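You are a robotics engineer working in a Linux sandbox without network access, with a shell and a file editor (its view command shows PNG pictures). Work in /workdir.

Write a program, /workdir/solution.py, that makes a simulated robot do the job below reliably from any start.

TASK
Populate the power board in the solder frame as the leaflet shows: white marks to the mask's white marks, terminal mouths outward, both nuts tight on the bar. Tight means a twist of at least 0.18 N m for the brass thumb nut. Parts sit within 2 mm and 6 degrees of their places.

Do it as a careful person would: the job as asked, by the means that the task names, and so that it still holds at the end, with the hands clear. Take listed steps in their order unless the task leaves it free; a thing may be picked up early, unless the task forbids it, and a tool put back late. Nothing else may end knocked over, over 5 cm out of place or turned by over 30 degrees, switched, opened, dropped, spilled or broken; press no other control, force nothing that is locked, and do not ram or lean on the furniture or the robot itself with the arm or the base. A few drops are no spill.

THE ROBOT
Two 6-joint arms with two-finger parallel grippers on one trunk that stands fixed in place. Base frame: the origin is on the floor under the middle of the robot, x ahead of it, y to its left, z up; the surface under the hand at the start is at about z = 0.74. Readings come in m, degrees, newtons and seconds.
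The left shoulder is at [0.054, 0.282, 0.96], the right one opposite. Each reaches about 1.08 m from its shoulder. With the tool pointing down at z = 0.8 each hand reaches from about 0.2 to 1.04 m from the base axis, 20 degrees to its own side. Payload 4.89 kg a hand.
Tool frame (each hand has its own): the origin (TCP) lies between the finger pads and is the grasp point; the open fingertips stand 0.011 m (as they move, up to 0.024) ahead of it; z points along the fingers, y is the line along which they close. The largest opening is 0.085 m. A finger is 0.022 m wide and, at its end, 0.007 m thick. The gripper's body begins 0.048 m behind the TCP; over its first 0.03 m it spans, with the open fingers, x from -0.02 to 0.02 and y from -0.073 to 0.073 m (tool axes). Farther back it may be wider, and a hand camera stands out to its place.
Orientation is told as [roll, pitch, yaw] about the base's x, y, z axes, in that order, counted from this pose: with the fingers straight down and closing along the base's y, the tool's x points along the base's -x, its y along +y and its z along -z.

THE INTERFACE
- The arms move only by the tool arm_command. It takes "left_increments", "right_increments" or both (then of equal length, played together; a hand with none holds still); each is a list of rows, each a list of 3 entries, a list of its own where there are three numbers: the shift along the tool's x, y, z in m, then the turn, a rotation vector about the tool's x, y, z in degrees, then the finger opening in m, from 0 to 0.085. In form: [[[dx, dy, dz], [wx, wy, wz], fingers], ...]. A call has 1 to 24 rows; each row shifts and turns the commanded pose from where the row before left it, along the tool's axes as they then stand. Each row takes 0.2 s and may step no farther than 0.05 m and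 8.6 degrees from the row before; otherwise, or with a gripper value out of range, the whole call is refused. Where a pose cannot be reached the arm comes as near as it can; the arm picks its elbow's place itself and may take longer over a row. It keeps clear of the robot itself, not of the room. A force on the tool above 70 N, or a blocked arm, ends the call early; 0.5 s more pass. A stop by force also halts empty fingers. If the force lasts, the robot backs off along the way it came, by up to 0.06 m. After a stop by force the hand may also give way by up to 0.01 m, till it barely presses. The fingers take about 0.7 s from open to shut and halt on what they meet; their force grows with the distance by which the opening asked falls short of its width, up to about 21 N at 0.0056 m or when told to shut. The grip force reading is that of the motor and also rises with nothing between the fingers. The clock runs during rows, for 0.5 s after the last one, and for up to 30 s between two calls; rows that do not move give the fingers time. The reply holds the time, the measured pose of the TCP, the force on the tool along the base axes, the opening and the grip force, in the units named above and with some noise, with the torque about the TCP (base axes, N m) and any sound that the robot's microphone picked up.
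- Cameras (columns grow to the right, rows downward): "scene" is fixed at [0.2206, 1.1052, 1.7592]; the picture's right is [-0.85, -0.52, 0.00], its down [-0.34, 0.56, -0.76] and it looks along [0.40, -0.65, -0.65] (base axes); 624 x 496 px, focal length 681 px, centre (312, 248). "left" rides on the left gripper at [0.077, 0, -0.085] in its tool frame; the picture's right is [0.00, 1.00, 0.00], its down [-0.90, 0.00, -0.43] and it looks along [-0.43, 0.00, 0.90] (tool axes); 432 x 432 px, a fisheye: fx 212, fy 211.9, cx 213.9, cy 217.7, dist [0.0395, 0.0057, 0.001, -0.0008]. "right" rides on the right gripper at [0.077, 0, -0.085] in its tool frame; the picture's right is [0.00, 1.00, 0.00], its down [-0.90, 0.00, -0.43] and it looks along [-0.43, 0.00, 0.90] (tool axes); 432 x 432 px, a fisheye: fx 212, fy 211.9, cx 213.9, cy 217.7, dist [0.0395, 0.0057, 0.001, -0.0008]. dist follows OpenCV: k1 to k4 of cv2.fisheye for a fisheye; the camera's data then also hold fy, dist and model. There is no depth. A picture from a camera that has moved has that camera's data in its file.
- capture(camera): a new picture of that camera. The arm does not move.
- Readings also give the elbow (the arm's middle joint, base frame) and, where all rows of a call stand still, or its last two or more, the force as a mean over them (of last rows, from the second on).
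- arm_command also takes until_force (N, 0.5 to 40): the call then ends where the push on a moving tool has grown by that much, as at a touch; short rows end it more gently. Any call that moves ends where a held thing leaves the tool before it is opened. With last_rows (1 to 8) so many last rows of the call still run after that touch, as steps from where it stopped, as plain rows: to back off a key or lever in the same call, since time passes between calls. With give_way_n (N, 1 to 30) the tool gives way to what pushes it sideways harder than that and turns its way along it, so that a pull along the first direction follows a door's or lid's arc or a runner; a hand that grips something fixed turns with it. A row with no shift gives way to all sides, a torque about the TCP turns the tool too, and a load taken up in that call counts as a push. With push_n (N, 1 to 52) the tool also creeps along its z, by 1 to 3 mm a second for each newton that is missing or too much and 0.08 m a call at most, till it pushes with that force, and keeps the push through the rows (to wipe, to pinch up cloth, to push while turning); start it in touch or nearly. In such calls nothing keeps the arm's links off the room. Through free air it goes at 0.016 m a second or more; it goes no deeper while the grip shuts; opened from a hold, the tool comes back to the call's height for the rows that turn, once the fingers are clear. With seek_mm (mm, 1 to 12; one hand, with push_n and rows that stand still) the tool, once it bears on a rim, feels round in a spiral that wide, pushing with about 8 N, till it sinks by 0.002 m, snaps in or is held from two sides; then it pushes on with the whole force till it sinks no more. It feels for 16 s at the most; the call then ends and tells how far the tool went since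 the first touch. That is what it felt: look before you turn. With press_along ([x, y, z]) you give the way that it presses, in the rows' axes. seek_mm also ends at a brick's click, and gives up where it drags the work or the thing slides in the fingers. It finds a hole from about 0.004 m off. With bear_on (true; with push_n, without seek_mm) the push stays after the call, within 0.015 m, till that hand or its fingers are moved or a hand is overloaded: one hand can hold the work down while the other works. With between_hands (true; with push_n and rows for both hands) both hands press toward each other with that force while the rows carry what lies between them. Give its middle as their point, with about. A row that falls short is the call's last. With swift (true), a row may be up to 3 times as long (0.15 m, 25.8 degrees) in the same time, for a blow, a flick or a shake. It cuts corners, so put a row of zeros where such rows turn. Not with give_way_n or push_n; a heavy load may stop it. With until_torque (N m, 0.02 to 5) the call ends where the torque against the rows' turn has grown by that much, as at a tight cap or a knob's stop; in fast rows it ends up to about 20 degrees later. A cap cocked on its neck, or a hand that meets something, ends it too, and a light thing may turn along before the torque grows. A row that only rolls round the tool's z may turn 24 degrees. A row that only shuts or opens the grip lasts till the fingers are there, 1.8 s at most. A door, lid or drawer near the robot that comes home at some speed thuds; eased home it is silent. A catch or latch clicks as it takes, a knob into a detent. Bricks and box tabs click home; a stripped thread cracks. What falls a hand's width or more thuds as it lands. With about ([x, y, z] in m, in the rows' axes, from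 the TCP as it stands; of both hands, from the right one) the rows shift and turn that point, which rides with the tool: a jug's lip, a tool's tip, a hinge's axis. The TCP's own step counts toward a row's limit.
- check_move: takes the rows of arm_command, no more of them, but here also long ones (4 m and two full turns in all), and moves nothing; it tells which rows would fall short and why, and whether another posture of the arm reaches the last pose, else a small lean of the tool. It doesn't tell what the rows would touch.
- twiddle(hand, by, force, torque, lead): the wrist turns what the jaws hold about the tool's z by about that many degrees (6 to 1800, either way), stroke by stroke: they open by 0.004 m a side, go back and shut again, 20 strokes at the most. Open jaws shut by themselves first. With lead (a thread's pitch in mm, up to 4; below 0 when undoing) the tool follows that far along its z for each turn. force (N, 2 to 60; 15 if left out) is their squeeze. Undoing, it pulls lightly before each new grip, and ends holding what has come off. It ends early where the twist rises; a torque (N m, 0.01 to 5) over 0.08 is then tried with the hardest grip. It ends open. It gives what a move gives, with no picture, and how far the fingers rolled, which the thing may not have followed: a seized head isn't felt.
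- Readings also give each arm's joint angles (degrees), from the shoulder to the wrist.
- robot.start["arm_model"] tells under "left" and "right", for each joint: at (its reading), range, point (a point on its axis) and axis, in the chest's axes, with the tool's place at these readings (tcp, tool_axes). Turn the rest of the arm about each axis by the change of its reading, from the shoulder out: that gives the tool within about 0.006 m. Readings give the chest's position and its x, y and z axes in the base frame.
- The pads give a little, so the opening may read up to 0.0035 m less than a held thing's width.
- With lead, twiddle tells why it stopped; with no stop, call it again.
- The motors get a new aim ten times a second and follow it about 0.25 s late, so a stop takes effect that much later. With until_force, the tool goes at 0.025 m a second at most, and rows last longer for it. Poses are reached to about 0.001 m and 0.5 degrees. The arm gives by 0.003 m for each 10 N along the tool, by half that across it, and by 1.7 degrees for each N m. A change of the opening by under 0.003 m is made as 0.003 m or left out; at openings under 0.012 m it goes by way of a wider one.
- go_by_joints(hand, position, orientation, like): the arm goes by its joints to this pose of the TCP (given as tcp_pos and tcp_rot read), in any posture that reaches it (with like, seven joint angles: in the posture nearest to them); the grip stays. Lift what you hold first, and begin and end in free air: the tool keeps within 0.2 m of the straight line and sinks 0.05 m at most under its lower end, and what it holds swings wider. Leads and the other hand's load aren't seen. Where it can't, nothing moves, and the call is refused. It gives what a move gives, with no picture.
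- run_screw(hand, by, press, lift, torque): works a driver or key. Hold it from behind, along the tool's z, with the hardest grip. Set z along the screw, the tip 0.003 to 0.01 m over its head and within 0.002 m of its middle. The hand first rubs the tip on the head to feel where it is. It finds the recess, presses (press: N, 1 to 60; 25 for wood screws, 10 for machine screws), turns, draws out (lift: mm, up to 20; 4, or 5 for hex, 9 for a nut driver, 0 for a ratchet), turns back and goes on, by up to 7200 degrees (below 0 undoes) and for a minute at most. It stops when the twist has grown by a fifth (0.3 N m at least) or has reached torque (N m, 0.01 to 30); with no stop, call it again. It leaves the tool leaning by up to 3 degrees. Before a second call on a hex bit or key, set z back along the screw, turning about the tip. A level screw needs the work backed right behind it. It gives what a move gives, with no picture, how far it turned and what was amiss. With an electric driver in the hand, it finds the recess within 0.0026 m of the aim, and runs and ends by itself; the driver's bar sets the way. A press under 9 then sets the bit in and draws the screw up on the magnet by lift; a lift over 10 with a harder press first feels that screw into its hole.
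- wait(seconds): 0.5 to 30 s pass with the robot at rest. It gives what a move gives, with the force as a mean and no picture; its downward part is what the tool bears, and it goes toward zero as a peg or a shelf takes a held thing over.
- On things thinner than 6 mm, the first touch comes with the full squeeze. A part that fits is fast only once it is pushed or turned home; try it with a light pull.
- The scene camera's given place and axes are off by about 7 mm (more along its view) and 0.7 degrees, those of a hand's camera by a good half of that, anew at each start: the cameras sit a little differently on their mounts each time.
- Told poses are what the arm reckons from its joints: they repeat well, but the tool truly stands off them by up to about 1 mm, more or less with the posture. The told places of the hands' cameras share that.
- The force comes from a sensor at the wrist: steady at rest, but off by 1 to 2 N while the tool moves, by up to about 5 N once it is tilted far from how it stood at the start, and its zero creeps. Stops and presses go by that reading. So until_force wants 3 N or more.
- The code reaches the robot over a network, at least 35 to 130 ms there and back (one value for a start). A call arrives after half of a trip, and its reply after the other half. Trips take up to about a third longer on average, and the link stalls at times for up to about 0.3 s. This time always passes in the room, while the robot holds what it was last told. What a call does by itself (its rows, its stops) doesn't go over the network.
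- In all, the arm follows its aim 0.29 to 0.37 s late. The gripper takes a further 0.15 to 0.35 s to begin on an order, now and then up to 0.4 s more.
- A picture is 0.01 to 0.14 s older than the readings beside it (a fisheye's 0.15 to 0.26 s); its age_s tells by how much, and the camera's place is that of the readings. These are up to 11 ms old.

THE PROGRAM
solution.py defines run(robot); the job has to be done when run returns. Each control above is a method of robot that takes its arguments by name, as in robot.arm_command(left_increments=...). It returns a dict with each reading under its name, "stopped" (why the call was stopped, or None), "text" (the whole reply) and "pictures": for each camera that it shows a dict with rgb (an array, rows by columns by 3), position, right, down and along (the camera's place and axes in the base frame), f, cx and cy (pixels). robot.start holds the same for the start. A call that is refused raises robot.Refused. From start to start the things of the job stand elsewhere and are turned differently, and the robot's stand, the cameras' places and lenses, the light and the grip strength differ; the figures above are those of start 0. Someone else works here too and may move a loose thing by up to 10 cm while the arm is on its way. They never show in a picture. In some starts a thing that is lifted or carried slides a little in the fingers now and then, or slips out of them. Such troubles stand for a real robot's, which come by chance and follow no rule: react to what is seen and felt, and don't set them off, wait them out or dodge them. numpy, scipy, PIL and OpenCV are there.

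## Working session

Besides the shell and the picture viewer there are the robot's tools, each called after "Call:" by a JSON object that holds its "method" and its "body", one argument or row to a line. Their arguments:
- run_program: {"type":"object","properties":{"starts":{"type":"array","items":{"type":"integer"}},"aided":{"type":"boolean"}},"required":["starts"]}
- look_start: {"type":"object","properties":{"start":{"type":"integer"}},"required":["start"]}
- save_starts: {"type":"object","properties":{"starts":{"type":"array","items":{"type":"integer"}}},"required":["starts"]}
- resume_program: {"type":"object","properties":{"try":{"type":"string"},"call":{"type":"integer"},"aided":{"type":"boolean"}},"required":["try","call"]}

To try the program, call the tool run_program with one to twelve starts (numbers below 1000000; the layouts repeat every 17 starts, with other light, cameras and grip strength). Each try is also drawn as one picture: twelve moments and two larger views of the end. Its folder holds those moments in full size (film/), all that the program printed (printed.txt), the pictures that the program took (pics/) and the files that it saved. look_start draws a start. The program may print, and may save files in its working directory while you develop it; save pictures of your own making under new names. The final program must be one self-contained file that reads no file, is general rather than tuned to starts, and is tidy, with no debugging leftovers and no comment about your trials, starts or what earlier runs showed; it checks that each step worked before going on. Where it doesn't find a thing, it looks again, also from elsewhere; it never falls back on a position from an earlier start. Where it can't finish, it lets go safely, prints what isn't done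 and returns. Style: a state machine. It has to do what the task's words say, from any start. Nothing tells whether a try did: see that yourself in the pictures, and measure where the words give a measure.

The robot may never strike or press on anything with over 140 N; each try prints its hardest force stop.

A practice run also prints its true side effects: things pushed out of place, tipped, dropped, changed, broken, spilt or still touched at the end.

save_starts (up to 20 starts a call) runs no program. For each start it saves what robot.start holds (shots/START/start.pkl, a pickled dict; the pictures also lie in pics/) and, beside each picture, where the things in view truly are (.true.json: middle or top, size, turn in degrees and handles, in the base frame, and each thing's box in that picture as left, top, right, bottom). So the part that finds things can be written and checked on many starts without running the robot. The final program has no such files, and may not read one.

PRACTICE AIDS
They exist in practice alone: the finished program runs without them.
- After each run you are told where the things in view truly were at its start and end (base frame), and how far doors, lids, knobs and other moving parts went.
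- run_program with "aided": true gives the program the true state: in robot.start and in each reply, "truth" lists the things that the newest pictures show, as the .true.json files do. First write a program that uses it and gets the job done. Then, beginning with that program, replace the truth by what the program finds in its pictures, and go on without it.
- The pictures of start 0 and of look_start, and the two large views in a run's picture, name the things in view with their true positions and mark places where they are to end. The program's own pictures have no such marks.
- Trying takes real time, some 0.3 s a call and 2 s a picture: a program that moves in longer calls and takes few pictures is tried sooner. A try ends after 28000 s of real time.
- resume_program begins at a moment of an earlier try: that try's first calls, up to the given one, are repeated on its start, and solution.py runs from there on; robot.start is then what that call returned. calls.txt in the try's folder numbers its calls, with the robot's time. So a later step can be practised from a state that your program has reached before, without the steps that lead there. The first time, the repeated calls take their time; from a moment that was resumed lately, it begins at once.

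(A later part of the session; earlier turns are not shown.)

```bash
cd /workdir; cat src/a_geometry.py src/i_job.py | head -c 29000
```

```text
"""Populates the power board in the solder frame as its leaflet shows, with two arms and their hand cameras.

Things are found by their colours and then by fitting their outlines, and their marks, to close-up pictures.
A state machine (Job) takes each thing of the leaflet's steps along this path:

    choose > look > plan > pick > lift > carry > (hand_over) > put_in > check
    and for a nut:  put_in > take_nut > run_down > tighten > check

The other states clear the way, re-grip, and look again for what has moved, slipped or not gone home.
"""

import copy
from functools import lru_cache, partial
from itertools import product
from operator import itemgetter

import cv2
import numpy as np
from scipy.spatial import ConvexHull
from scipy.spatial.transform import Rotation

# ---------------------------------------------------------------- poses (4 x 4 matrices, metres)

MM = 0.001
X, Y, Z = np.eye(3)


def pose(rot=np.eye(3), at=(0, 0, 0)):
    T = np.eye(4)
    T[:3, :3], T[:3, 3] = rot, at
    return T


def shift(*at):
    return pose(at=np.ravel(at))


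def turn(axis, degrees):
    return pose(cv2.Rodrigues(np.radians(degrees) * np.asarray(axis, float))[0])


def flat(x, y, z, yaw):
    return shift(x, y, z) @ turn(Z, yaw)


def twist(v):
    """The pose given by a shift and a rotation vector."""
    return pose(cv2.Rodrigues(np.asarray(v[3:6], float))[0], v[:3])


def axes(y, z, at=(0, 0, 0)):
    return pose(np.array([np.cross(y, z), y, z], float).T, at)


def inv(T):
    return pose(T[:3, :3].T, -T[:3, :3].T @ T[:3, 3])


def put(T, points):
    return np.asarray(points, float) @ T[:3, :3].T + T[:3, 3]


def put_each(poses, points):
    """The points, carried by each pose of a stack."""
    return points @ poses[:, :3, :3].transpose(0, 2, 1) + poses[:, None, :3, 3]


def between(A, B, share):
    spin = cv2.Rodrigues(A[:3, :3].T @ B[:3, :3])[0].ravel()
    return pose(A[:3, :3] @ cv2.Rodrigues(spin * share)[0], A[:3, 3] + share * (B[:3, 3] - A[:3, 3]))


def raised(T, height):
    return shift(0, 0, height) @ T


def yaw_of(T):
    return np.degrees(np.arctan2(T[1, 0], T[0, 0]))


def angle_between(A, B):
    return np.degrees(np.arccos(np.clip((np.sum(A[:3, :3] * B[:3, :3]) - 1) / 2, -1, 1)))


def apart(A, B):
    return float(np.linalg.norm(A[:3, 3] - B[:3, 3]))


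def unit(v):
    return v / np.maximum(np.linalg.norm(v, axis=-1, keepdims=True), 1e-12)


def wrap(degrees):
    return (degrees + 180) % 360 - 180


def around(degrees):
    """Level unit vectors at these angles."""
    a = np.radians(degrees)
    return np.stack([np.cos(a), np.sin(a), 0 * a], -1)



# ---------------------------------------------------------------- the job, as a state machine

SNUG, TIGHT = 0.12, 0.26
HOME = 2.3 * MM
MOST_TRIES, MOST_SURVEYS = 14, 8


class Step:
    """One thing to put in: the leaflet's step that it belongs to, its kind and its pose in the frame."""

    def __init__(self, stage, kind, at, height, yaw=0):
        self.stage, self.kind = stage, kind
        self.seat = flat(at[0] * MM, at[1] * MM, height, yaw)
        self.tries, self.thing = 0, None

    def goals(self, frame):
        return [frame.T @ self.seat @ turn(Z, yaw) for yaw in self.kind.alike]


def leaflet_steps():
    steps = [Step(2, BOARD, (0, 0), LEDGE * MM), Step(3, MASK, (0, 0), PLATE_TOP * MM)]
    steps += [Step(stage, kind, at, BOARD_TOP * MM - kind.bottom, yaw) for stage, kind, at, yaw in WINDOWS]
    steps += [Step(8, BAR, (0, POSTS[0][1]), (SHOULDER + BAR_TOP) / 2 * MM)]
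    return steps + [Step(9, NUT, at, BAR_TOP * MM + THREAD - NUT.bottom) for at in POSTS]


def overlap(thing, T, kind, margin):
    """Does a thing, seen from above, reach into the outline of another kind at pose T?"""
    other = Thing(kind, T)
    return any(a.distance(point) < margin for a, b in ((thing, other), (other, thing))
               for point in [b.at, *put(b.T, b.kind.corners[::max(len(b.kind.corners) // 24, 1)])])


class Job:
    """Each state is a method that does one thing, checks it and names the next state."""

    def __init__(self, robot):
        self.world = World()
        self.arms = {side: Arm(robot, side, self.world) for side in SIDES}
        for side, arm in self.arms.items():
            arm.partner = self.arms[other_side(side)]
        self.todo, self.done, self.review_due = leaflet_steps(), [], False
        self.state, self.surveys, self.setbacks, self.refusals = "calibrate", 0, 0, 0
        self.thing = self.arm = self.grip = self.goal = self.spot = self.station = self.passing = self.release = None
        self.aside, self.passes, self.misses, self.stroke, self.turns = False, 0, 0, None, 0

    def run(self):
        while self.state != "done":
            try:
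                self.state = getattr(self, self.state)()
            except (Setback, self.arms["left"].robot.Refused) as trouble:
                print(f"Setback in state {self.state}: {trouble}")
                self.setbacks, self.review_due = self.setbacks + 1, True
                self.state = ("done" if self.setbacks > 45 else "finish" if self.setbacks > 40
                              else "find_dropped" if isinstance(trouble, Dropped) else "recover")

    @property
    def step(self):
        return self.todo[0]

    def goals(self):
        """The poses that the thing at hand is on its way to."""
        return [self.spot] if self.spot is not None else self.step.goals(self.world.frame)

    def use(self, arm):
        arm.partner.park()
        self.arm = arm
        return arm

    def pictures(self, target, distance, count, sides=SIDES, facing=0 * Z):
        """Views of a point from several sides, by the arm that is better placed for it."""
        offers = [(*choose_gazes(self.world, side, target, distance, count, facing), self.arms[side]) for side in sides]
        tools, _, arm = max(offers, key=lambda offer: offer[1] + 0.5 * (offer[2] is self.arm))
        if not tools:
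            raise Setback("the place cannot be seen from near")
        arm.partner.park()
        arm.opening, views = WIDEST, []
        for T in tools[::-1] if posture(arm.side, arm.T)["roll"] > 0 else tools:
            arm.travel(T, LOW)
            views.append(arm.look())
        self.arm = self.arm if self.arm and self.arm.held else arm
        return views

    def overview(self, shifted=0.0):
        views = []
        for arm, columns in zip(self.arms.values(), ((0.4, 0.62, 0.18), (-0.26, -0.48, -0.04))):
            self.use(arm).opening = WIDEST
            for x, tilt, row in ((0.73, 0, columns), (1.0, 12, sorted(columns, key=abs))):
                for y in row:
                    arm.travel(within_reach(arm.side, gaze(np.array([x, y + shifted, TABLE]), 0, tilt, 0.27), 0.01))
                    views.append(arm.look())
        return views

    # ---- finding out where things are

    def calibrate(self):
        """Find the frame, and on it how each camera truly sits on its hand."""
        self.surveys += 1
        views = self.overview(0.03 * (self.surveys - 1))
        self.world.map_table(views)
        T, score = match_flat(FRAME, chart(views, PLATE_TOP * MM, FRAME.colour))
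        for arm in list(self.arms.values())[::-1]:
            far = views_of(T[:3, 3], [view for view in views if view.arm is arm])
            close = self.pictures(T[:3, 3] + 0.15 * (arm.rest[1, 3] - T[1, 3]) * Y, 0.17, 6, [arm.side])
            share, T, mount = fit_mount(T, close + far)
            if score < 0.25 or share < 0.58:
                return "calibrate" if self.surveys < 3 else "finish"
            arm.mount, arm.blur = mount, 2
            views += close
            for view in views:
                view.mount(view.arm.mount)
        self.world.things = [Thing(FRAME, orient(FRAME, T, close)[0], FINE)]
        self.world.map_table(views)
        self.take_stock(views)
        return "choose"

    def take_stock(self, views):
        world = self.world
        world.things = [thing for thing in world.things if thing.kind is FRAME or thing.seat is not None]
        for kind in (FOAM, BAR, MASK, BOARD):
            if not world.all(kind):
                world.find_large(kind, views, HEIGHTS if self.step.kind is kind and self.step.tries else (0.0,))
        world.find_parts(views, world.frame.at, 2.0)
        if self.step.kind in PARTS and all(thing.kind is not self.step.kind for thing in world.loose_parts()):
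            world.suspect(self.step.kind, views, world.frame.at, 2.0)
        self.station = choose_station(world)

    def survey(self):
        """Look over the whole table again, from other places."""
        self.surveys += 1
        if self.surveys > MOST_SURVEYS:
            return "finish"
        views = self.overview(0.05 * (self.surveys % 3 - 1))
        views += self.pictures(self.world.frame.at, 0.17, 3)
        self.find_frame_in(views)
        self.take_stock(views)
        return "choose"

    def find_frame_in(self, views):
        world = self.world
        if world.fit_frame(views_of(world.frame.at, views), True):
            return True
        masked = any(mask.seat is not None for mask in world.all(MASK))
        kind = MASK if masked else FRAME
        T, score = match_flat(kind, chart(views, (MASK_TOP if masked else PLATE_TOP) * MM, kind.colour))
        was = world.frame.T
        world.move_frame(min(level(T, 0.0) @ FRAME.turns, key=lambda turned: angle_between(turned, was)))
        if score > 0.15 and world.fit_frame(views_of(world.frame.at, views), True):
            return True
        world.move_frame(was)
        return False

    def find_frame(self):
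        """The frame is not where it was: look for it with a free hand."""
        busy = [arm for arm in self.arms.values() if arm.held]
        sides = [busy[0].partner.side] if busy else SIDES
        self.step.tries += 1
        if self.find_frame_in(self.pictures(self.world.frame.at, 0.2, 3, sides)) and self.step.tries < MOST_TRIES:
            return "carry" if busy else "choose"
        return "set_down" if busy else "survey"

    def choose(self):
        """Choose the thing for the leaflet's next step."""
        self.aside, self.spot = False, None
        if self.review_due:
            return "review"
        if not self.todo or self.step.tries >= MOST_TRIES:
            return "finish"
        self.step.tries += 1
        kind, loose = self.step.kind, [thing for thing in self.world.things if thing.seat is None]
        needed = sum(step.kind is kind for step in self.todo)
        fitting = sorted((thing for thing in loose if thing.kind is kind), key=lambda thing: -thing.merit)[:needed]
        unsure = [thing for thing in loose if thing.kind in PARTS and thing.doubt > FINE
                  and thing.kind.shades[0] == kind.shades[0]]
        if not fitting + unsure:
            return "survey"
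        if self.step.tries % 4 == 0:
            fitting = fitting[::-1]
        self.thing = (fitting + sorted(unsure, key=lambda thing: thing.merit))[0]
        return "look"

    def look(self):
        """Close-ups of the thing and of what lies around it."""
        world, thing = self.world, self.thing
        if thing.kind in LARGE:
            views = self.pictures(thing.at, 0.18, 3)
            if world.fit_loose(thing, views, self.step.tries > 1) < 0.5:
                world.find_large(thing.kind, views, HEIGHTS)
                return "choose"
            thing.T, thing.doubt = orient(thing.kind, thing.T, views, 0.2)[0], FINE
            world.renew(views, thing.at, thing.kind.radius + 0.02)
            return "plan"
        views = self.pictures(thing.at, 0.145, 4)
        if (world.in_window(thing) or thing.at[2] > TABLE + BAR_TOP * MM) and world.fit_sunk(thing, views, True):
            return "plan"
        world.things.remove(thing)
        world.renew(views, thing.at, 0.06)
        there = [other for other in world.loose_parts() if other.distance(thing.at) < 0.012 and other.doubt == FINE]
        found = [other for other in there if other.kind is thing.kind and world.fit_part(other, views)]
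        if not there and thing.merit > 0.9 and world.frame.distance(thing.at) < 0 and world.fit_part(thing, views):
            thing.merit, thing.doubt, found = 0.9, FINE, [thing]
            world.things.append(thing)
        if not found:
            return "choose"
        thing = self.thing = min(found, key=lambda other: other.distance(thing.at))
        for end in (1, -1):
            if thing.sureness < 0.45:
                views += self.pictures(thing.at, 0.13, 2, facing=end * thing.T[:3, 2 - (abs(thing.T[2, 2]) > 0.9)])
                world.fit_part(thing, views[-5:])
                thing.T, thing.sureness = orient(thing.kind, thing.T, world.unhidden(views, thing.at, thing))
        if thing.sureness < 0.45 and world.tray_of(thing):
            standing = max(thing.T @ thing.kind.turns, key=lambda T: T[2, 2] + 0.1 * T[:3, 0] @ thing.T[:3, 0])
            thing.T = orient(thing.kind, standing, world.unhidden(views, thing.at, thing), 0.3)[0]
        return "plan" if self.aside or thing.kind is self.step.kind else "choose"

    # ---- moving a thing

    def plan(self):
        """Choose a hand and a grip; first clear away what is in the way, or move the thing to a better place."""
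        world, thing = self.world, self.thing
        self.spot, self.passes, self.misses = None, 0, 0
        goals = [] if self.aside else self.goals()
        others = [other for other in world.loose_parts() if other is not thing]
        for nut in world.all(NUT) if goals and thing.kind is NUT else ():
            if apart(nut.T, goals[0]) < THREAD + 3 * MM:
                self.thing = nut
                return "take_nut"
        blockers = [other for other in others if goals and overlap(other, goals[0], thing.kind, 0.004)
                    or thing.kind in LARGE and overlap(other, thing.T, thing.kind, -0.002)
                    and put(inv(thing.T), other.at)[2] > 0]
        station = self.station if thing.kind in PARTS or thing.T[2, 2] < 0.7 else None
        plan = None
        if not blockers or self.step.tries > 7:
            plan = goals and plan_carry(world, thing, grips_for(thing), goals, station)
            if not plan or plan[0] < 0.3:
                least = plan[0] + 0.2 if plan else NO_WAY
                self.spot, plan = plan_shift(world, thing, grips_for(thing), goals, station, least) or (None, plan)
            if not plan and thing.kind in PARTS:
                shifts = (plan_shift(world, thing, grips) for grips in last_resorts(thing))
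                self.spot, plan = next(filter(None, shifts), (None, None))
        if not plan:
            near = sorted((other for other in others if thing.distance(other.at) < 0.045),
                          key=lambda other: thing.distance(other.at))
            if self.aside or not blockers + near or not blockers and self.step.tries % 3 == 0:
                return "choose" if thing.kind in (BOARD, MASK) or world.in_window(thing) else "shove"
            self.thing, self.aside = (blockers + near)[self.step.tries // 3 % len(blockers or near)], True
            return "look"
        self.use(self.arms[plan[1]])
        self.grip = plan[2]
        return "pick"

    def shove(self):
        """With shut fingers, push the thing out to where the fingers can go round it."""
        plan = plan_shove(self.world, self.thing)
        if plan is None:
            return "choose"
        side, tool, step = plan
        arm = self.use(self.arms[side])
        arm.opening = 0.0
        arm.travel(within_reach(side, tool @ shift(0, 0, -0.035)))
        if arm.feel(tool) < 3 * MM:
            arm.feel(shift(step) @ tool, 6.0)
            self.thing.T, self.thing.doubt = shift(0.8 * (arm.T - tool)[:3, 3]) @ self.thing.T, ROUGH
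        arm.aim = arm.T
        arm.rise()
        return "look_again"

    def pick(self):
        """Come over the thing, make sure that it is still there, take it and lift it."""
        arm, thing, width = self.arm, self.thing, self.grip.widths[0]
        relief, goal = Relief(self.world, thing.at, thing), thing.T @ self.grip.tools
        plays = np.array([0.012, 0.009, 0.007, PICK_PLAY]) + 2 * self.grip.rake
        play = next((play for play in plays if relief.room(goal, gripper_points(width, play))[0] > MM), plays[-1])
        arm.opening = float(min(width + play, WIDEST))
        arm.travel(within_reach(arm.side, goal[0] @ shift(0, 0, -0.04)))
        if not self.world.in_window(thing) and not self.world.confirm(thing, arm.look()):
            return "look_again"
        goal = thing.T @ self.grip.tools[0]
        arm.follow([within_reach(arm.side, goal @ shift(0, 0, -0.028))])
        stuck = self.world.tray_of(thing)
        if arm.feel(goal) > 3 * MM or not arm.shut(thing, width, gently=not stuck):
            arm.fingers(width + play)
            arm.back_off(0.035)
            return "look_again"
        return "draw_out" if stuck else "lift"

    def draw_out(self):
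        """Draw a part's leads out of the foam with a steady pull, while the other hand holds the tray down."""
        arm, holder = self.arm, self.arm.partner
        pin = plan_pin(self.world, holder.side, self.thing, arm.T, arm.width)
        if pin is None:
            return "lift"
        (tool, lever), idle, pulls = pin, arm.force[2], [0.0]
        holder.opening = 0.0
        holder.travel(holder.lifted(tool @ shift(0, 0, -0.08)), still=0)
        holder.follow([tool @ shift(0, 0, -0.025)])
        holder.feel(tool @ shift(0, 0, 0.004))
        try:
            holder.send([], still=5, push_n=min(17 / lever, 48), press_along=(-holder.T[2, :3]).tolist(), bear_on=True)
            while len(pulls) < 40 and (len(pulls) < 4 or max(pulls[-3:]) > 4.5):
                step = np.clip((11 + 0.2 * len(pulls) - pulls[-1]) * 0.3, -1, 2.5) * MM
                arm.send([raised(arm.aim, step)], still=14 if pulls[-1] > 4.5 else 3)
                pulls.append(idle - arm.force[2])
        finally:
            holder.back_off(0.08)
            holder.aim = holder.T
            holder.park()
        if max(pulls[-3:]) > 4.5:
            arm.let_go()
        self.thing.tray = None
        arm.rise()
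        return "inspect" if arm.held else "look_again"

    def lift(self):
        """Lift the thing, and see that it has come up alone and how it sits in the fingers."""
        arm, thing = self.arm, self.thing
        start, place = arm.T, thing.at
        arm.rise()
        view = arm.look()
        if thing.kind in PARTS and not thing.tray:
            thing.tray = self.world.carried_tray(view, place, arm.T @ inv(start))
            if thing.tray:
                arm.feel(start)
                arm.let_go()
                arm.rise()
                return "plan"
        share, _ = arm.fit_grip([view], marks=self.spot is None)
        return "carry" if share > 0.55 else "inspect"

    def look_again(self):
        self.step.tries += 1
        return "look" if self.step.tries < MOST_TRIES else "finish"

    def carry(self):
        """Decide from how the thing sits in the fingers: put it down with this grip, or pass it to the other hand."""
        arm, goals = self.use(self.arm), self.goals()
        held, relief = Grips([inv(arm.grip)], [arm.width], [1.0]), Relief(self.world, goals[0][:3, 3], self.thing)
        value, which = rate_place(arm.side, goals, held, relief, -0.3 * MM if self.spot is None else -3 * MM, 0.0)
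        self.passing = None
        awkward = self.spot is None and self.passes < 3 and value[0] < (-0.9 if self.passes else -0.4)
        if awkward and self.thing.kind not in (BOARD, MASK):
            grips = grips_of(self.thing.kind, False)
            pair = best_handover(self.thing.kind, arm.side, held, np.zeros(1), grips,
                                 rate_place(arm.partner.side, goals, grips, relief)[0], self.station)
            if pair and pair[0] > value[0] + 0.8:
                self.passing = (grips[[pair[2]]], pair[3])
                return "hand_over"
        if value[0] < NO_WAY / 2:
            return "set_down"
        self.goal = inv(self.world.frame.T) @ goals[which[0]]
        return "put_in" if self.spot is None else "put_aside"

    def inspect(self):
        """Hold the thing before the other hand's camera to see how it sits in the fingers."""
        arm, other = self.arm, self.arm.partner
        views = [arm.look()]
        middle = arm.grip[:3, 3]
        for side, roll in ((1, 90), (-1, 90), (1, -90), (-1, -90)) if self.thing.kind in PARTS else ():
            lens = shift(middle) @ axes(Z * side, unit(Y * side - 0.2 * Z)) @ turn(Z, roll) @ shift(0, 0.017, -0.15)
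            lens[:3, :3] = Rotation.from_matrix(lens[:3, :3]).as_matrix()
            tools = [shift(-middle), shift(-middle) @ lens @ inv(pose(LENS_AXES, LENS))]
            T = meeting(self.thing.kind, *(tools if arm.side == "left" else tools[::-1]), self.station)
            if T is not None and grippers_clear((inv(tools[0]) @ tools[1])[None], arm.width, 0.076)[0]:
                arm.travel(T @ tools[0])
                views, other.opening = [arm.look()], WIDEST
                other.travel(T @ tools[1] @ shift(0, 0, -0.08), still=0)
                other.follow([T @ tools[1]], still=2)
                views.append(other.look())
                other.back_off(0.08)
                break
        share, _ = arm.fit_grip(views, wide=True, marks=self.spot is None)
        other.park()
        return "carry" if share > 0.5 else "set_down"

    def hand_over(self):
        """Pass the thing to the other hand, which takes it as it has to go in."""
        giver, taker, thing = self.arm, self.arm.partner, self.thing
        (grip, T), self.passes = self.passing, self.passes + 1
        planned, width = giver.grip, grip.widths[0]
        giver.travel(T @ inv(planned))
        views = [giver.look()]
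        taker.opening = float(width + 8 * MM)
        taker.travel(T @ grip.tools[0] @ shift(0, 0, -0.1), still=0)
        taker.follow([T @ grip.tools[0] @ shift(0, 0, -0.04)], still=2)
        share, offset = giver.fit_grip(views + [taker.look()])
        goal = shift(offset) @ thing.T @ grip.tools[0]
        clear = grippers_clear(inv(giver.T) @ thing.T @ grip.tools @ shift(0, 0, -1.5 * MM), giver.width, width)[0]
        slid = outline_gap(thing.kind, planned, giver.grip) > 1.5 * MM
        if share < 0.5 or slid and not clear or angle_between(planned, giver.grip) > 20:
            taker.back_off(0.07)
            taker.park()
            return "inspect" if share < 0.5 else "carry"
        taker.follow([goal @ shift(0, 0, -0.025)])
        short = taker.feel(goal, 3.5)
        thing.T = shift(offset) @ thing.T
        if short > 3 * MM or not taker.shut(thing, width, gently=True):
            taker.fingers(width + 8 * MM)
            taker.back_off(0.1)
            taker.park()
            return "inspect"
        giver.let_go(8 * MM)
        self.arm = taker
        giver.back_off(0.04)
        share, _ = taker.fit_grip([taker.look(), giver.look()])
        giver.back_off(0.06)
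        giver.park()
        return "carry" if share > 0.5 else "inspect"

    def put_in(self):
        """Look at the frame and the grip once more from above the place, then lower the thing and feel it home."""
        world, arm, thing = self.world, self.arm, self.thing
        was, grip = world.frame.T @ self.goal @ inv(arm.grip), arm.grip
        arm.travel(arm.lifted(was))
        view = arm.look()
        if arm.fit_grip([view])[0] < 0.5 or outline_gap(thing.kind, grip, arm.grip) > 2.5 * MM:
            self.misses += 1
            return "inspect" if self.misses < 5 else "set_down"
        if thing.kind not in (BOARD, MASK) and not world.fit_frame([view]):
            return "find_frame"
        goal = world.frame.T @ self.goal @ inv(arm.grip)
        if apart(goal, was) > 4 * MM or angle_between(goal, was) > 15:
            return "carry"
        arm.follow([arm.lifted(goal, SAFE - 0.006)])
        if self.seat(goal):
            self.release = (arm, inv(world.frame.T) @ arm.T)
            arm.let_go()
            arm.rise()
            if thing.kind is NUT:
                thing.T = world.frame.T @ self.goal
            return "take_nut" if thing.kind is NUT else "check"
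        arm.rise()
        self.misses, self.review_due = self.misses + 1, True
        return "set_down" if self.misses > 3 else "find_frame" if thing.kind in LARGE else "inspect"

    def seat(self, goal):
        """Lower the held thing until it bears, and feel for the way in if it bears too high."""
        arm = self.arm

        def height():
            return arm.T[2, 3] - goal[2, 3]

        down, highest = (-arm.T[2, :3]).tolist(), 0.032 if self.thing.kind in LARGE else 0.016
        arm.feel(raised(goal, -1.5 * MM))
        if height() > 0.016:
            arm.follow([raised(goal, height() + 3 * MM)], still=3)
            arm.feel(raised(goal, -1.5 * MM))
        if HOME < height() < 0.016:
            arm.feel(raised(goal, -1.5 * MM), 8.0)
        if HOME < height() < 6 * MM and self.thing.kind.borders:
            axis, start = shift(self.thing.at), arm.aim
            for yaw in (6, 12, -6, -12, 18, -18):
                arm.follow([raised(axis @ turn(Z, yaw) @ inv(axis) @ start, 0.5 * MM)])
                arm.feel(raised(arm.aim, goal[2, 3] - arm.aim[2, 3] - 1.5 * MM))
                if height() < HOME:
                    break
        while HOME < height() < highest:
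            highest = height() - 3 * MM
            arm.send([], still=3, push_n=8, seek_mm=3, press_along=down)
        return -6 * MM < height() < HOME

    def check(self):
        """See that the thing sits in its place, right way round."""
        world, thing, kind = self.world, self.thing, self.thing.kind
        marked = (world.frame.T @ self.goal)[:3, :3] @ (-X if kind.borders else -Y if kind is TERMINAL else 0 * Z)
        for close in (True,) if marked.any() else (False, True):
            views = self.pictures(thing.at + 0.004 * Z, 0.135, 3, facing=marked) if close else [self.arm.look()]
            off = world.misplacement(thing, self.goal, views)
            limit = 20 if kind is NUT else 2.8 if kind.borders and self.misses < 3 else 4.5
            room = (4.5 if kind is BAR else 2.6 if kind in LARGE else 1.8) * MM
            if off and off[0] < room and off[1] < limit and (close or thing.sureness > 0.3):
                thing.seat, thing.doubt = self.goal, SEATED
                world.move_frame(world.frame.T)
                print(f"Step {self.step.stage}: the {kind.name} is in its place.")
                self.step.thing = thing
                self.done.append(self.todo.pop(0))
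                self.review_due |= bool(self.todo) and self.step.kind is BAR
                return "choose"
        self.misses += 1
        if off and kind.borders and off[0] < 1.8 * MM and off[1] < 30 and self.misses < 6:
            return "straighten"
        return "look_again"

    def review(self):
        """After a mishap, and before the bar goes on: see that no part has been knocked out of its window."""
        world, self.review_due = self.world, False
        covers = world.all(BAR) + world.loose_parts()
        steps = [step for step in self.done if step.kind in PARTS and step.kind is not NUT
                 and not any(overlap(cover, step.thing.T, step.kind, 0.004) for cover in covers)]
        views = self.pictures(world.frame.at, 0.17, 4) if steps else []
        if steps and not self.find_frame_in(views):
            return "survey"
        for step in steps[::-1]:
            thing = step.thing
            for close in (False, True):
                off = world.misplacement(thing, thing.seat, self.pictures(thing.at, 0.135, 3) if close else views)
                world.move_frame(world.frame.T)
                if off and off[0] < 3 * MM:
                    break
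            else:
                print(f"Step {step.stage}: the {step.kind.name} has left its place.")
                thing.seat, thing.doubt, step.tries = None, ROUGH, 0
                self.done.remove(step)
                self.todo.insert(0, step)
        return "choose"

    def straighten(self):
        """Take a round part again where it was let go, and turn it in its window until mark meets mark."""
        world, thing = self.world, self.thing
        arm, tool = self.use(self.release[0]), world.frame.T @ self.release[1]
        arm.opening = float(arm.width + 4 * MM)
        arm.travel(arm.lifted(raised(tool, 0.03)))
        arm.feel(tool)
        if arm.shut(thing, arm.width):
            axis, yaw = shift(thing.at), yaw_of(world.frame.T @ self.goal @ inv(thing.T))
            arm.follow([axis @ turn(Z, yaw * k / 4) @ inv(axis) @ arm.aim for k in (1, 2, 3, 4)], still=2)
        arm.let_go()
        arm.rise()
        return "check"

    def put_aside(self):
        """Put the thing down on a free spot."""
        arm = self.use(self.arm)
        arm.travel(arm.lifted(self.spot 
```

```bash
cd /workdir; cat src/a_geometry.py src/i_job.py | tail -c +29001
```

```text
@ inv(arm.grip)))
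        arm.fit_grip([arm.look()], marks=False)
        goal = self.spot @ inv(arm.grip)
        arm.follow([arm.lifted(goal, SAFE - 0.006)])
        if all(arm.feel(raised(goal, -2 * MM), force) > (10 + 8 * self.refusals) * MM for force in (3.0, 5.0)):
            self.refusals += 1
            arm.rise()
            self.world.things.append(Thing(self.thing.kind, self.spot))
            raise Setback("the spot is not free")
        self.thing.doubt, self.refusals = ROUGH, 0
        arm.let_go(7 * MM)
        arm.back_off(0.03)
        return "choose" if self.aside else "look_again"

    def set_down(self):
        """With no way to go on with this grip, find a spot and a way to lie at which the thing can be left."""
        arm, thing, kind = self.arm, self.thing, self.thing.kind
        held, best = Grips([inv(arm.grip)], [arm.width], [1.0]), []
        lies = [rest @ half for rest in kind.rests for half in (HALF_TURNS if kind in PARTS else kind.turns)]
        for lie in [rest @ turn(Z, yaw) for rest in lies for yaw in range(0, 180, 15 if kind.round else 180)]:
            tool = lie @ inv(arm.grip)
            sunk = put(lie, kind.corners)[:, 2].min() - put(tool, np.vstack(gripper_pieces(arm.width)))[:, 2].min()
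            best.append((-tool[2, 2] - 60 * max(sunk + MM, 0), lie))
        lie = max(best, key=lambda item: item[0])[1]
        poses, values = resting_spots(self.world, kind, shift(self.station) @ lie, [thing])
        values = values + best_reach(arm.side, poses, held, np.zeros(1))
        spots = poses[np.argsort(-values)[:60]]
        if not len(spots) or values.max() < NO_WAY / 2:
            raise Setback("there is no free spot")
        room = [Relief(self.world, T[:3, 3], thing).room(raised(T, 0.004)[None] @ held.tools,
                                                       gripper_points(arm.width, 0.007))[0] for T in spots[::6]]
        self.spot = spots[::6][np.argmax(np.minimum(room, 0.004))]
        return "put_aside"

    # ---- the nuts

    def take_nut(self):
        """Bring the fingers round the nut on its stud, with the hand that can turn it farthest at a stroke."""
        world, nut = self.world, self.thing
        stroke, arm = max(((plan_stroke(world, side, nut), arm) for side, arm in self.arms.items()),
                          key=lambda offer: len(offer[0]) + 4 * (offer[1] is self.arm))
        if len(stroke) < 7:
            return "finish"
        self.use(arm).opening = NUT_OPENING
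        arm.travel(within_reach(arm.side, raised(stroke[0], 0.03)))
        was = nut.at.copy()
        if not world.confirm(nut, arm.look()):
            return "look_again"
        self.stroke, self.turns = shift((nut.at - was) * [1, 1, 0]) @ stroke, 0
        self.goal = raised(self.step.seat, -THREAD)
        arm.follow([raised(self.stroke[0], 0.015)])
        if arm.feel(self.stroke[0]) > 3 * MM:
            raise Setback("the fingers do not go round the nut")
        return "run_down"

    def shut_on_nut(self):
        self.arm.fingers(0.0)
        if not 0.021 < self.arm.gap < 0.028:
            self.arm.fingers(NUT_OPENING)
            raise Setback("the nut is not between the fingers")

    def sinkings(self):
        """How far the nut goes down its thread up to each pose of a stroke."""
        return np.minimum(np.arange(len(self.stroke)) / 36 * PITCH, max(self.thing.at[2] - TABLE - self.goal[2, 3], 0))

    def turn_back(self):
        """With open fingers, go back to the beginning of the stroke, as much lower as the nut has sunk."""
        k = int(np.argmin([angle_between(T, self.arm.T) for T in self.stroke]))
        sunk = self.sinkings()[k]
        self.thing.T, self.stroke = raised(self.thing.T, -sunk), raised(self.stroke, -sunk)
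        self.turns += k / 36
        self.arm.spin(self.stroke[k::-1])

    def run_down(self):
        """Turn the nut on by one stroke, or until the twist rises."""
        if self.turns > 12:
            self.arm.rise()
            return "look_again"
        self.shut_on_nut()
        way = [raised(T, -sink - min(sink, 0.4 * MM)) for T, sink in zip(self.stroke, self.sinkings())]
        snug = self.arm.spin(way, until_torque=SNUG)
        self.arm.fingers(NUT_OPENING)
        self.turn_back()
        return "tighten" if snug or self.turns > THREAD / PITCH + 0.3 else "run_down"

    def tighten(self):
        """Turn on over two corners of the nut in small steps, and read the twist at rest after each."""
        arm, axis = self.arm, shift(self.thing.at)
        readings = [arm.torque_about(self.thing.at)]
        self.shut_on_nut()
        for angle in np.linspace(0, 60, 10)[1:]:
            arm.follow([axis @ turn(Z, -angle) @ inv(axis) @ self.stroke[0]], still=1)
            readings.append(arm.torque_about(self.thing.at))
        arm.fingers(NUT_OPENING)
        readings.append(arm.torque_about(self.thing.at))
        twists = np.sort(readings - np.linspace(readings[0], readings[-1], len(readings)))
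        if twists[-1] >= (TIGHT if self.turns < 9 else TIGHT - 0.06) and twists[-2] > SNUG:
            print(f"The nut holds a twist of {twists[-1]:.2f} N m after {self.turns:.1f} turns.")
            arm.rise()
            return "check"
        self.turn_back()
        return "run_down"

    # ---- when something goes wrong, and the end

    def find_dropped(self):
        """Look below the hand for what has slipped out of it."""
        world, arm, thing = self.world, self.arm, self.thing
        for each in self.arms.values():
            each.held = None
        self.part_hands()
        arm.rise()
        world.things.remove(thing)
        below = np.r_[thing.at[:2], TABLE]
        views = self.pictures(below, 0.22, 3)
        known = list(world.things)
        if thing.kind in LARGE:
            world.find_large(thing.kind, views, HEIGHTS)
            return "choose"
        world.find_parts(views, below, 0.25)
        if all(other in known or other.kind is not thing.kind for other in world.things):
            world.suspect(thing.kind, views, below, 0.25)
        found = [other for other in world.things if other not in known and other.kind is thing.kind]
        self.thing, self.aside = (found + [thing])[0], False
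        return "look_again" if found else "survey"

    def part_hands(self):
        left, right = self.arms.values()
        if apart(left.T, right.T) < 0.2:
            for arm in (left, right):
                if not arm.held:
                    arm.fingers(min(arm.gap + 0.008, WIDEST))
                    arm.back_off(0.08)

    def recover(self):
        """After a move that ended early: get clear, and take up the step again."""
        self.step.tries += 1
        self.part_hands()
        self.arm.rise()
        if self.arm.held:
            return "carry" if self.step.tries < MOST_TRIES else "set_down"
        return "choose" if self.world.things else "calibrate"

    def finish(self):
        if self.arm and self.arm.held and self.setbacks <= 40:
            self.todo[0].tries, self.aside = MOST_TRIES, True
            return "set_down"
        for arm in self.arms.values():
            arm.park()
        for step in self.todo:
            print(f"Not done: step {step.stage}, the {step.kind.name}.")
        return "done"


def run(robot):
    Job(robot).run()
```

```bash
cd /workdir; cat src/g_arm.py
```

```text
# ---------------------------------------------------------------- moving an arm

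SAFE, LOW = TABLE + 0.072, TABLE + 0.064
ROW_STEP, ROW_TURN, ROWS = 0.046, 8.2, 24
GENTLE = 2.8 * MM


def heading_of(side, T):
    across = posture(side, T)["across"] * [1, 1 if side == "left" else -1, 1]
    return np.degrees(np.arctan2(-across[0], across[1]))


def wrist_rotation(side, heading, nod, swing, roll):
    """The tool's rotation for these joint values (the inverse of posture)."""
    across = around(heading + 90.0)
    nod, swing, roll = np.radians([nod, swing, roll])
    link = around(float(heading)) * np.cos(nod) + Z * np.sin(nod)
    z = np.cross(across, link) * np.cos(swing) + across * np.sin(swing)
    x = -link * np.cos(roll) + np.cross(z, link) * np.sin(roll)
    mirror = np.array([1, 1 if side == "left" else -1, 1])
    return axes(np.cross(z * mirror, x * mirror), z * mirror)[:3, :3]


def gaze(target, yaw, tilt, distance, aside=0.0):
    """The tool pose from which its camera has the target just clear of the fingers, or aside of them."""
    camera = (turn(Z, yaw) @ turn(Y, -tilt))[:3, :3] @ HAND_DOWN @ LENS_AXES
    return pose(camera, target - distance * camera @ unit(np.array([aside, -0.12, 1]))) @ inv(pose(LENS_AXES, LENS))


def within_reach(side, T, spare=0.004):
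    """The pose (or stack of poses), drawn in toward the shoulder as far as the arm needs."""
    T = T.copy()
    hip = HIP * [1, 1 if side == "left" else -1, 1]
    for _ in range(3):
        q = posture(side, T)
        T[..., :3, 3] -= unit((q["centre"] - hip) * [1, 1, 0]) * np.maximum(spare - q["spare"], 0)[..., None]
    return T


def squared(kind, T):
    """A thing's pose in the tool's frame as the shutting pads leave it: flat between them and in their middle."""
    y = T[1, :3]
    closing, solid = max(kind.faces + kind.ends, key=lambda face: abs(face[0] @ y))
    closing = unit(y * [1, 1, 0]) if kind.round and not closing[2] else closing * np.sign(closing @ y)
    middle = (solid.max(0) + solid.min(0)) / 2
    rot = cv2.Rodrigues(np.cross(T[:3, :3] @ closing, Y))[0] @ T[:3, :3]
    return pose(rot, put(T, middle) * [1, 0, 1] - rot @ middle)


class Setback(Exception):
    """A move went otherwise than planned."""


class Dropped(Setback):
    """The held thing has left the fingers."""


class Arm:
    """One arm with its gripper and camera. held is the thing in its fingers and grip that thing's pose in the tool."""

    def __init__(self, robot, side, world):
        self.robot, self.side, self.world = robot, side, world
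        self.rest = tool_pose([0.55, 0.48 if side == "left" else -0.48, 1.0], [0, 0, 0])
        self.opening, self.held, self.grip, self.width = WIDEST, None, None, 0.0
        self.mount, self.cast, self.blur, self.lenses = np.eye(4), None, 8, []
        self.partner = None
        self.note(robot.start)
        self.aim = self.T

    def note(self, reply):
        key = self.side + "_"
        self.T = tool_pose(reply[key + "tcp_pos"], reply[key + "tcp_rot"])
        self.force = np.array(reply[key + "contact_force"])
        self.torque = np.array(reply[key + "wrist_torque"])
        self.gap = reply[key + "finger_gap"]
        if self.held:
            self.held.T = self.T @ self.grip

    def torque_about(self, point):
        """The torque on the tool about the upright through a point."""
        return (self.torque + np.cross(self.T[:3, 3] - point, self.force))[2]

    def send(self, poses, still=0, **options):
        """Go through these poses; returns why the robot ended the move early, if it did.

        The next move starts from the pose that was reached, unless the fingers may have drawn the tool aside.
        """
        rows, last, stopped = [], self.aim, None
        for T in poses:
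            step = inv(last) @ T
            rows.append([step[:3, 3].tolist(), np.degrees(cv2.Rodrigues(step[:3, :3])[0].ravel()).tolist(),
                         self.opening])
            last = T
        rows += [[[0.0] * 3, [0.0] * 3, self.opening]] * still
        while rows and not stopped:
            reply = self.robot.arm_command(**{self.side + "_increments": rows[:ROWS]}, **options)
            rows, stopped = rows[ROWS:], reply["stopped"]
            self.note(reply)
        if stopped or len(poses) and (self.opening or self.held):
            last = self.T if stopped or apart(last, self.T) > 2 * MM else between(last, self.T, 0.7)
        self.aim = last
        empty = self.gap < max(self.width - 5 * MM, self.opening + 0.7 * MM) or "left the tool" in str(stopped)
        if self.held and empty:
            raise Dropped(f"the {self.held.kind.name} slipped out")
        if stopped and (not options or "blocked" in stopped):
            raise Setback(stopped)
        return stopped

    def follow(self, corners, step=ROW_STEP, **options):
        poses, last = [], self.aim
        for T in corners:
            n = int(max(apart(last, T) / step, angle_between(last, T) / ROW_TURN)) + 1
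            poses += [between(last, T, (k + 1) / n) for k in range(n)]
            last = T
        return self.send(poses, **options)

    def feel(self, goal, force=4.0):
        """Go straight to the goal, ever more slowly and with a firm hold on any load, until a touch; returns how far
        short of it the tool stopped."""
        self.opening = 0.0 if self.held else self.opening
        start, length = self.aim, max(apart(self.aim, goal), MM)
        left = np.r_[np.arange(0, 0.012, 0.002), np.arange(0.012, 0.2, 0.005)]
        shares = 1 - left[left < length][::-1] / length
        if angle_between(start, goal) * shares[0] > ROW_TURN or angle_between(start, goal) > ROW_TURN * length / 0.005:
            raise Setback("the tool is turned too far from its aim")
        self.send([between(start, goal, share) for share in shares], still=1, until_force=force)
        return float((goal[:3, 3] - self.T[:3, 3]) @ unit(goal[:3, 3] - start[:3, 3]))

    def spin(self, poses, **options):
        """Go through poses that lie 10 degrees apart round the upright; a pure roll may take them two at a time."""
        if abs(poses[0][2, 2]) > 0.9999:
            return self.send([poses[0], *poses[len(poses) % 2 + 1::2]], **options)
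        return self.send([poses[0]] + [between(a, b, share) for a, b in zip(poses, poses[1:]) for share in (0.5, 1)],
                         **options)

    def fingers(self, opening):
        self.opening = float(np.clip(opening, 0, WIDEST))
        self.send([], still=2)

    def shut(self, thing, width, gently=False):
        """Shut the fingers on a thing, gently if it is a small part; False if they do not meet its width."""
        self.fingers(width - GENTLE if gently and thing.kind in PARTS else 0.0)
        if not max(width - 4 * MM, self.opening + MM) < self.gap < width + 1.5 * MM:
            return False
        self.held, self.grip, self.width = thing, squared(thing.kind, inv(self.T) @ thing.T), width
        return True

    def let_go(self, play=4 * MM):
        self.held = None
        self.fingers(self.width + play)

    def corners(self):
        load = [put(self.grip, self.held.kind.corners)] if self.held else []
        return np.vstack(gripper_pieces(self.gap) + gripper_pieces(self.gap if load else self.opening) + load)

    def lifted(self, T, floor=SAFE):
        """The pose, raised until the wrist, the gripper and its load are above the floor."""
        lowest = min(put(T, self.corners())[:, 2].min(), posture(self.side, T)["underside"])
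        return within_reach(self.side, raised(T, max(floor - lowest, 0)))

    def travel(self, goal, floor=SAFE, still=2):
        """Up, across above the floor within the wrist's range and clear of the leaflet, and down to the goal."""
        start, end, corners = self.lifted(self.aim, floor), self.lifted(goal, floor), self.corners()
        joints = [np.array([heading_of(self.side, T)] + [posture(self.side, T)[k] for k in ("nod", "swing", "roll")])
                  for T in (start, end)]
        swing = joints[1] - joints[0]
        n = int(max(apart(start, end) / (0.85 * ROW_STEP), 1.1 * angle_between(start, end) / ROW_TURN,
                    1.1 * np.linalg.norm([*swing[1:3], swing[3] + swing[0]]) / ROW_TURN)) + 1
        way = [start] * (apart(start, self.aim) > MM)
        for share in np.arange(1, n) / n:
            T = self.lifted(pose(wrist_rotation(self.side, *(joints[0] + share * swing)),
                                 between(start, end, share)[:3, 3]), floor)
            while self.world.leaflet_room(put(T, corners)).min() < 0.008:
                T = shift(-0.004 * self.world.leaflet[:3, 1]) @ T
            way.append(T)
        self.follow(way + [end] * (apart(end, goal) > MM) + [goal], still=still)
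        if apart(self.T, goal) > 3 * MM or angle_between(self.T, goal) > 2:
            self.follow([goal], still=2)
        if apart(self.T, goal) > 4 * MM or angle_between(self.T, goal) > 3:
            raise Setback("the arm fell short")

    def back_off(self, distance):
        """Draw the tool back along its own axis."""
        self.follow([within_reach(self.side, self.aim @ shift(0, 0, -distance))], step=0.025, still=2)

    def rise(self, floor=SAFE):
        self.follow([within_reach(self.side, raised(self.aim, 0.025)), self.lifted(raised(self.aim, 0.025), floor)],
                    step=0.02, still=2)

    def park(self):
        if apart(self.T, self.rest) > 0.02:
            self.travel(self.rest, still=0)

    def look(self):
        """A colour-balanced picture with both grippers marked as blocked."""
        view = View(self.robot.capture(camera=self.side)["pictures"][self.side], self.mount)
        self.lenses.append(inv(self.T) @ view.told)
        lens = np.mean(self.lenses, 0)
        view.tool = view.told @ inv(pose(Rotation.from_matrix(lens[:3, :3]).as_matrix(), lens[:3, 3]))
        view.arm, other = self, self.partner
        fingers = gripper_pieces(max(self.gap, self.width - MM) if self.held else self.gap)[:11]
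        view = view.without([put(view.tool, piece) for piece in fingers], self.blur)
        if apart(other.T, self.T) < 0.3:
            view = view.without([put(other.T, piece) for piece in gripper_pieces(other.gap)], self.blur + 1)
        if self.cast is None:
            spots = view.project(block(np.arange(0.68, 0.95, 0.01), np.arange(-0.4, 0.6, 0.01), [TABLE]))
            colours = view.read(view.rgb, spots)[view.clear(spots)] + 1
            self.cast = view.table_tint(np.median(np.log(colours[:, ::2] / colours[:, 1:2]), 0), (0.05, 0.04, 0.03))[0]
        view.balance(self.cast)
        return view

    def fit_grip(self, views, wide=False, marks=True):
        """Refit how the held thing sits in the fingers, and with marks which way round; returns the share of its
        edges that agree, and the offset at which the other arm's camera sees it."""
        kind, pivot = self.held.kind, shift(0, 0, tip_reach(self.width) - 0.006)
        spread = np.r_[1.5 * MM, 0.4 * MM, 1.5 * MM, 0.012, 0.07, 0.012, [0.8 * MM] * 3]
        views = [view.moved(self.T @ inv(view.tool)) if view.arm is self else view for view in views]

        def fit(grip, freedom=1.0):
            def place(x, k):
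                return shift(x[6:] * (views[k].arm is not self)) @ self.T @ pivot @ twist(x) @ inv(pivot) @ grip

            x, share = fit_outline(views, kind.edges, place, spread * ([freedom] * 6 + [1] * 3), (4, 3, 2, 1.5))
            return share, pivot @ twist(x) @ inv(pivot) @ grip, x[6:]

        starts = [(0, 0, 0)] + wide * list(product((-4, 0, 4), (-4, 0, 4, 8), (-24, -12, 0, 12, 24)))
        fits = [fit(pivot @ shift(x * MM, 0, z * MM) @ turn(Y, a) @ inv(pivot) @ self.grip) for x, z, a in starts]
        loose = max(fits, key=lambda item: item[0] - 8 * outline_gap(kind, item[1], self.grip))
        firm = fit(self.grip, 0.06)
        share, grip, offset = firm if firm[0] > max(loose[0] - 0.08, 0.55) else loose
        if share > 0.45:
            views = [view if view.arm is self else view.moved(shift(-offset)) for view in views]
            self.held.T = self.T @ grip
            if marks and kind in PARTS:
                self.held.T = orient(kind, self.held.T, views, 0.3 + min(self.held.sureness, 0.6))[0]
            self.grip = inv(self.T) @ self.held.T
        return share, offset
```

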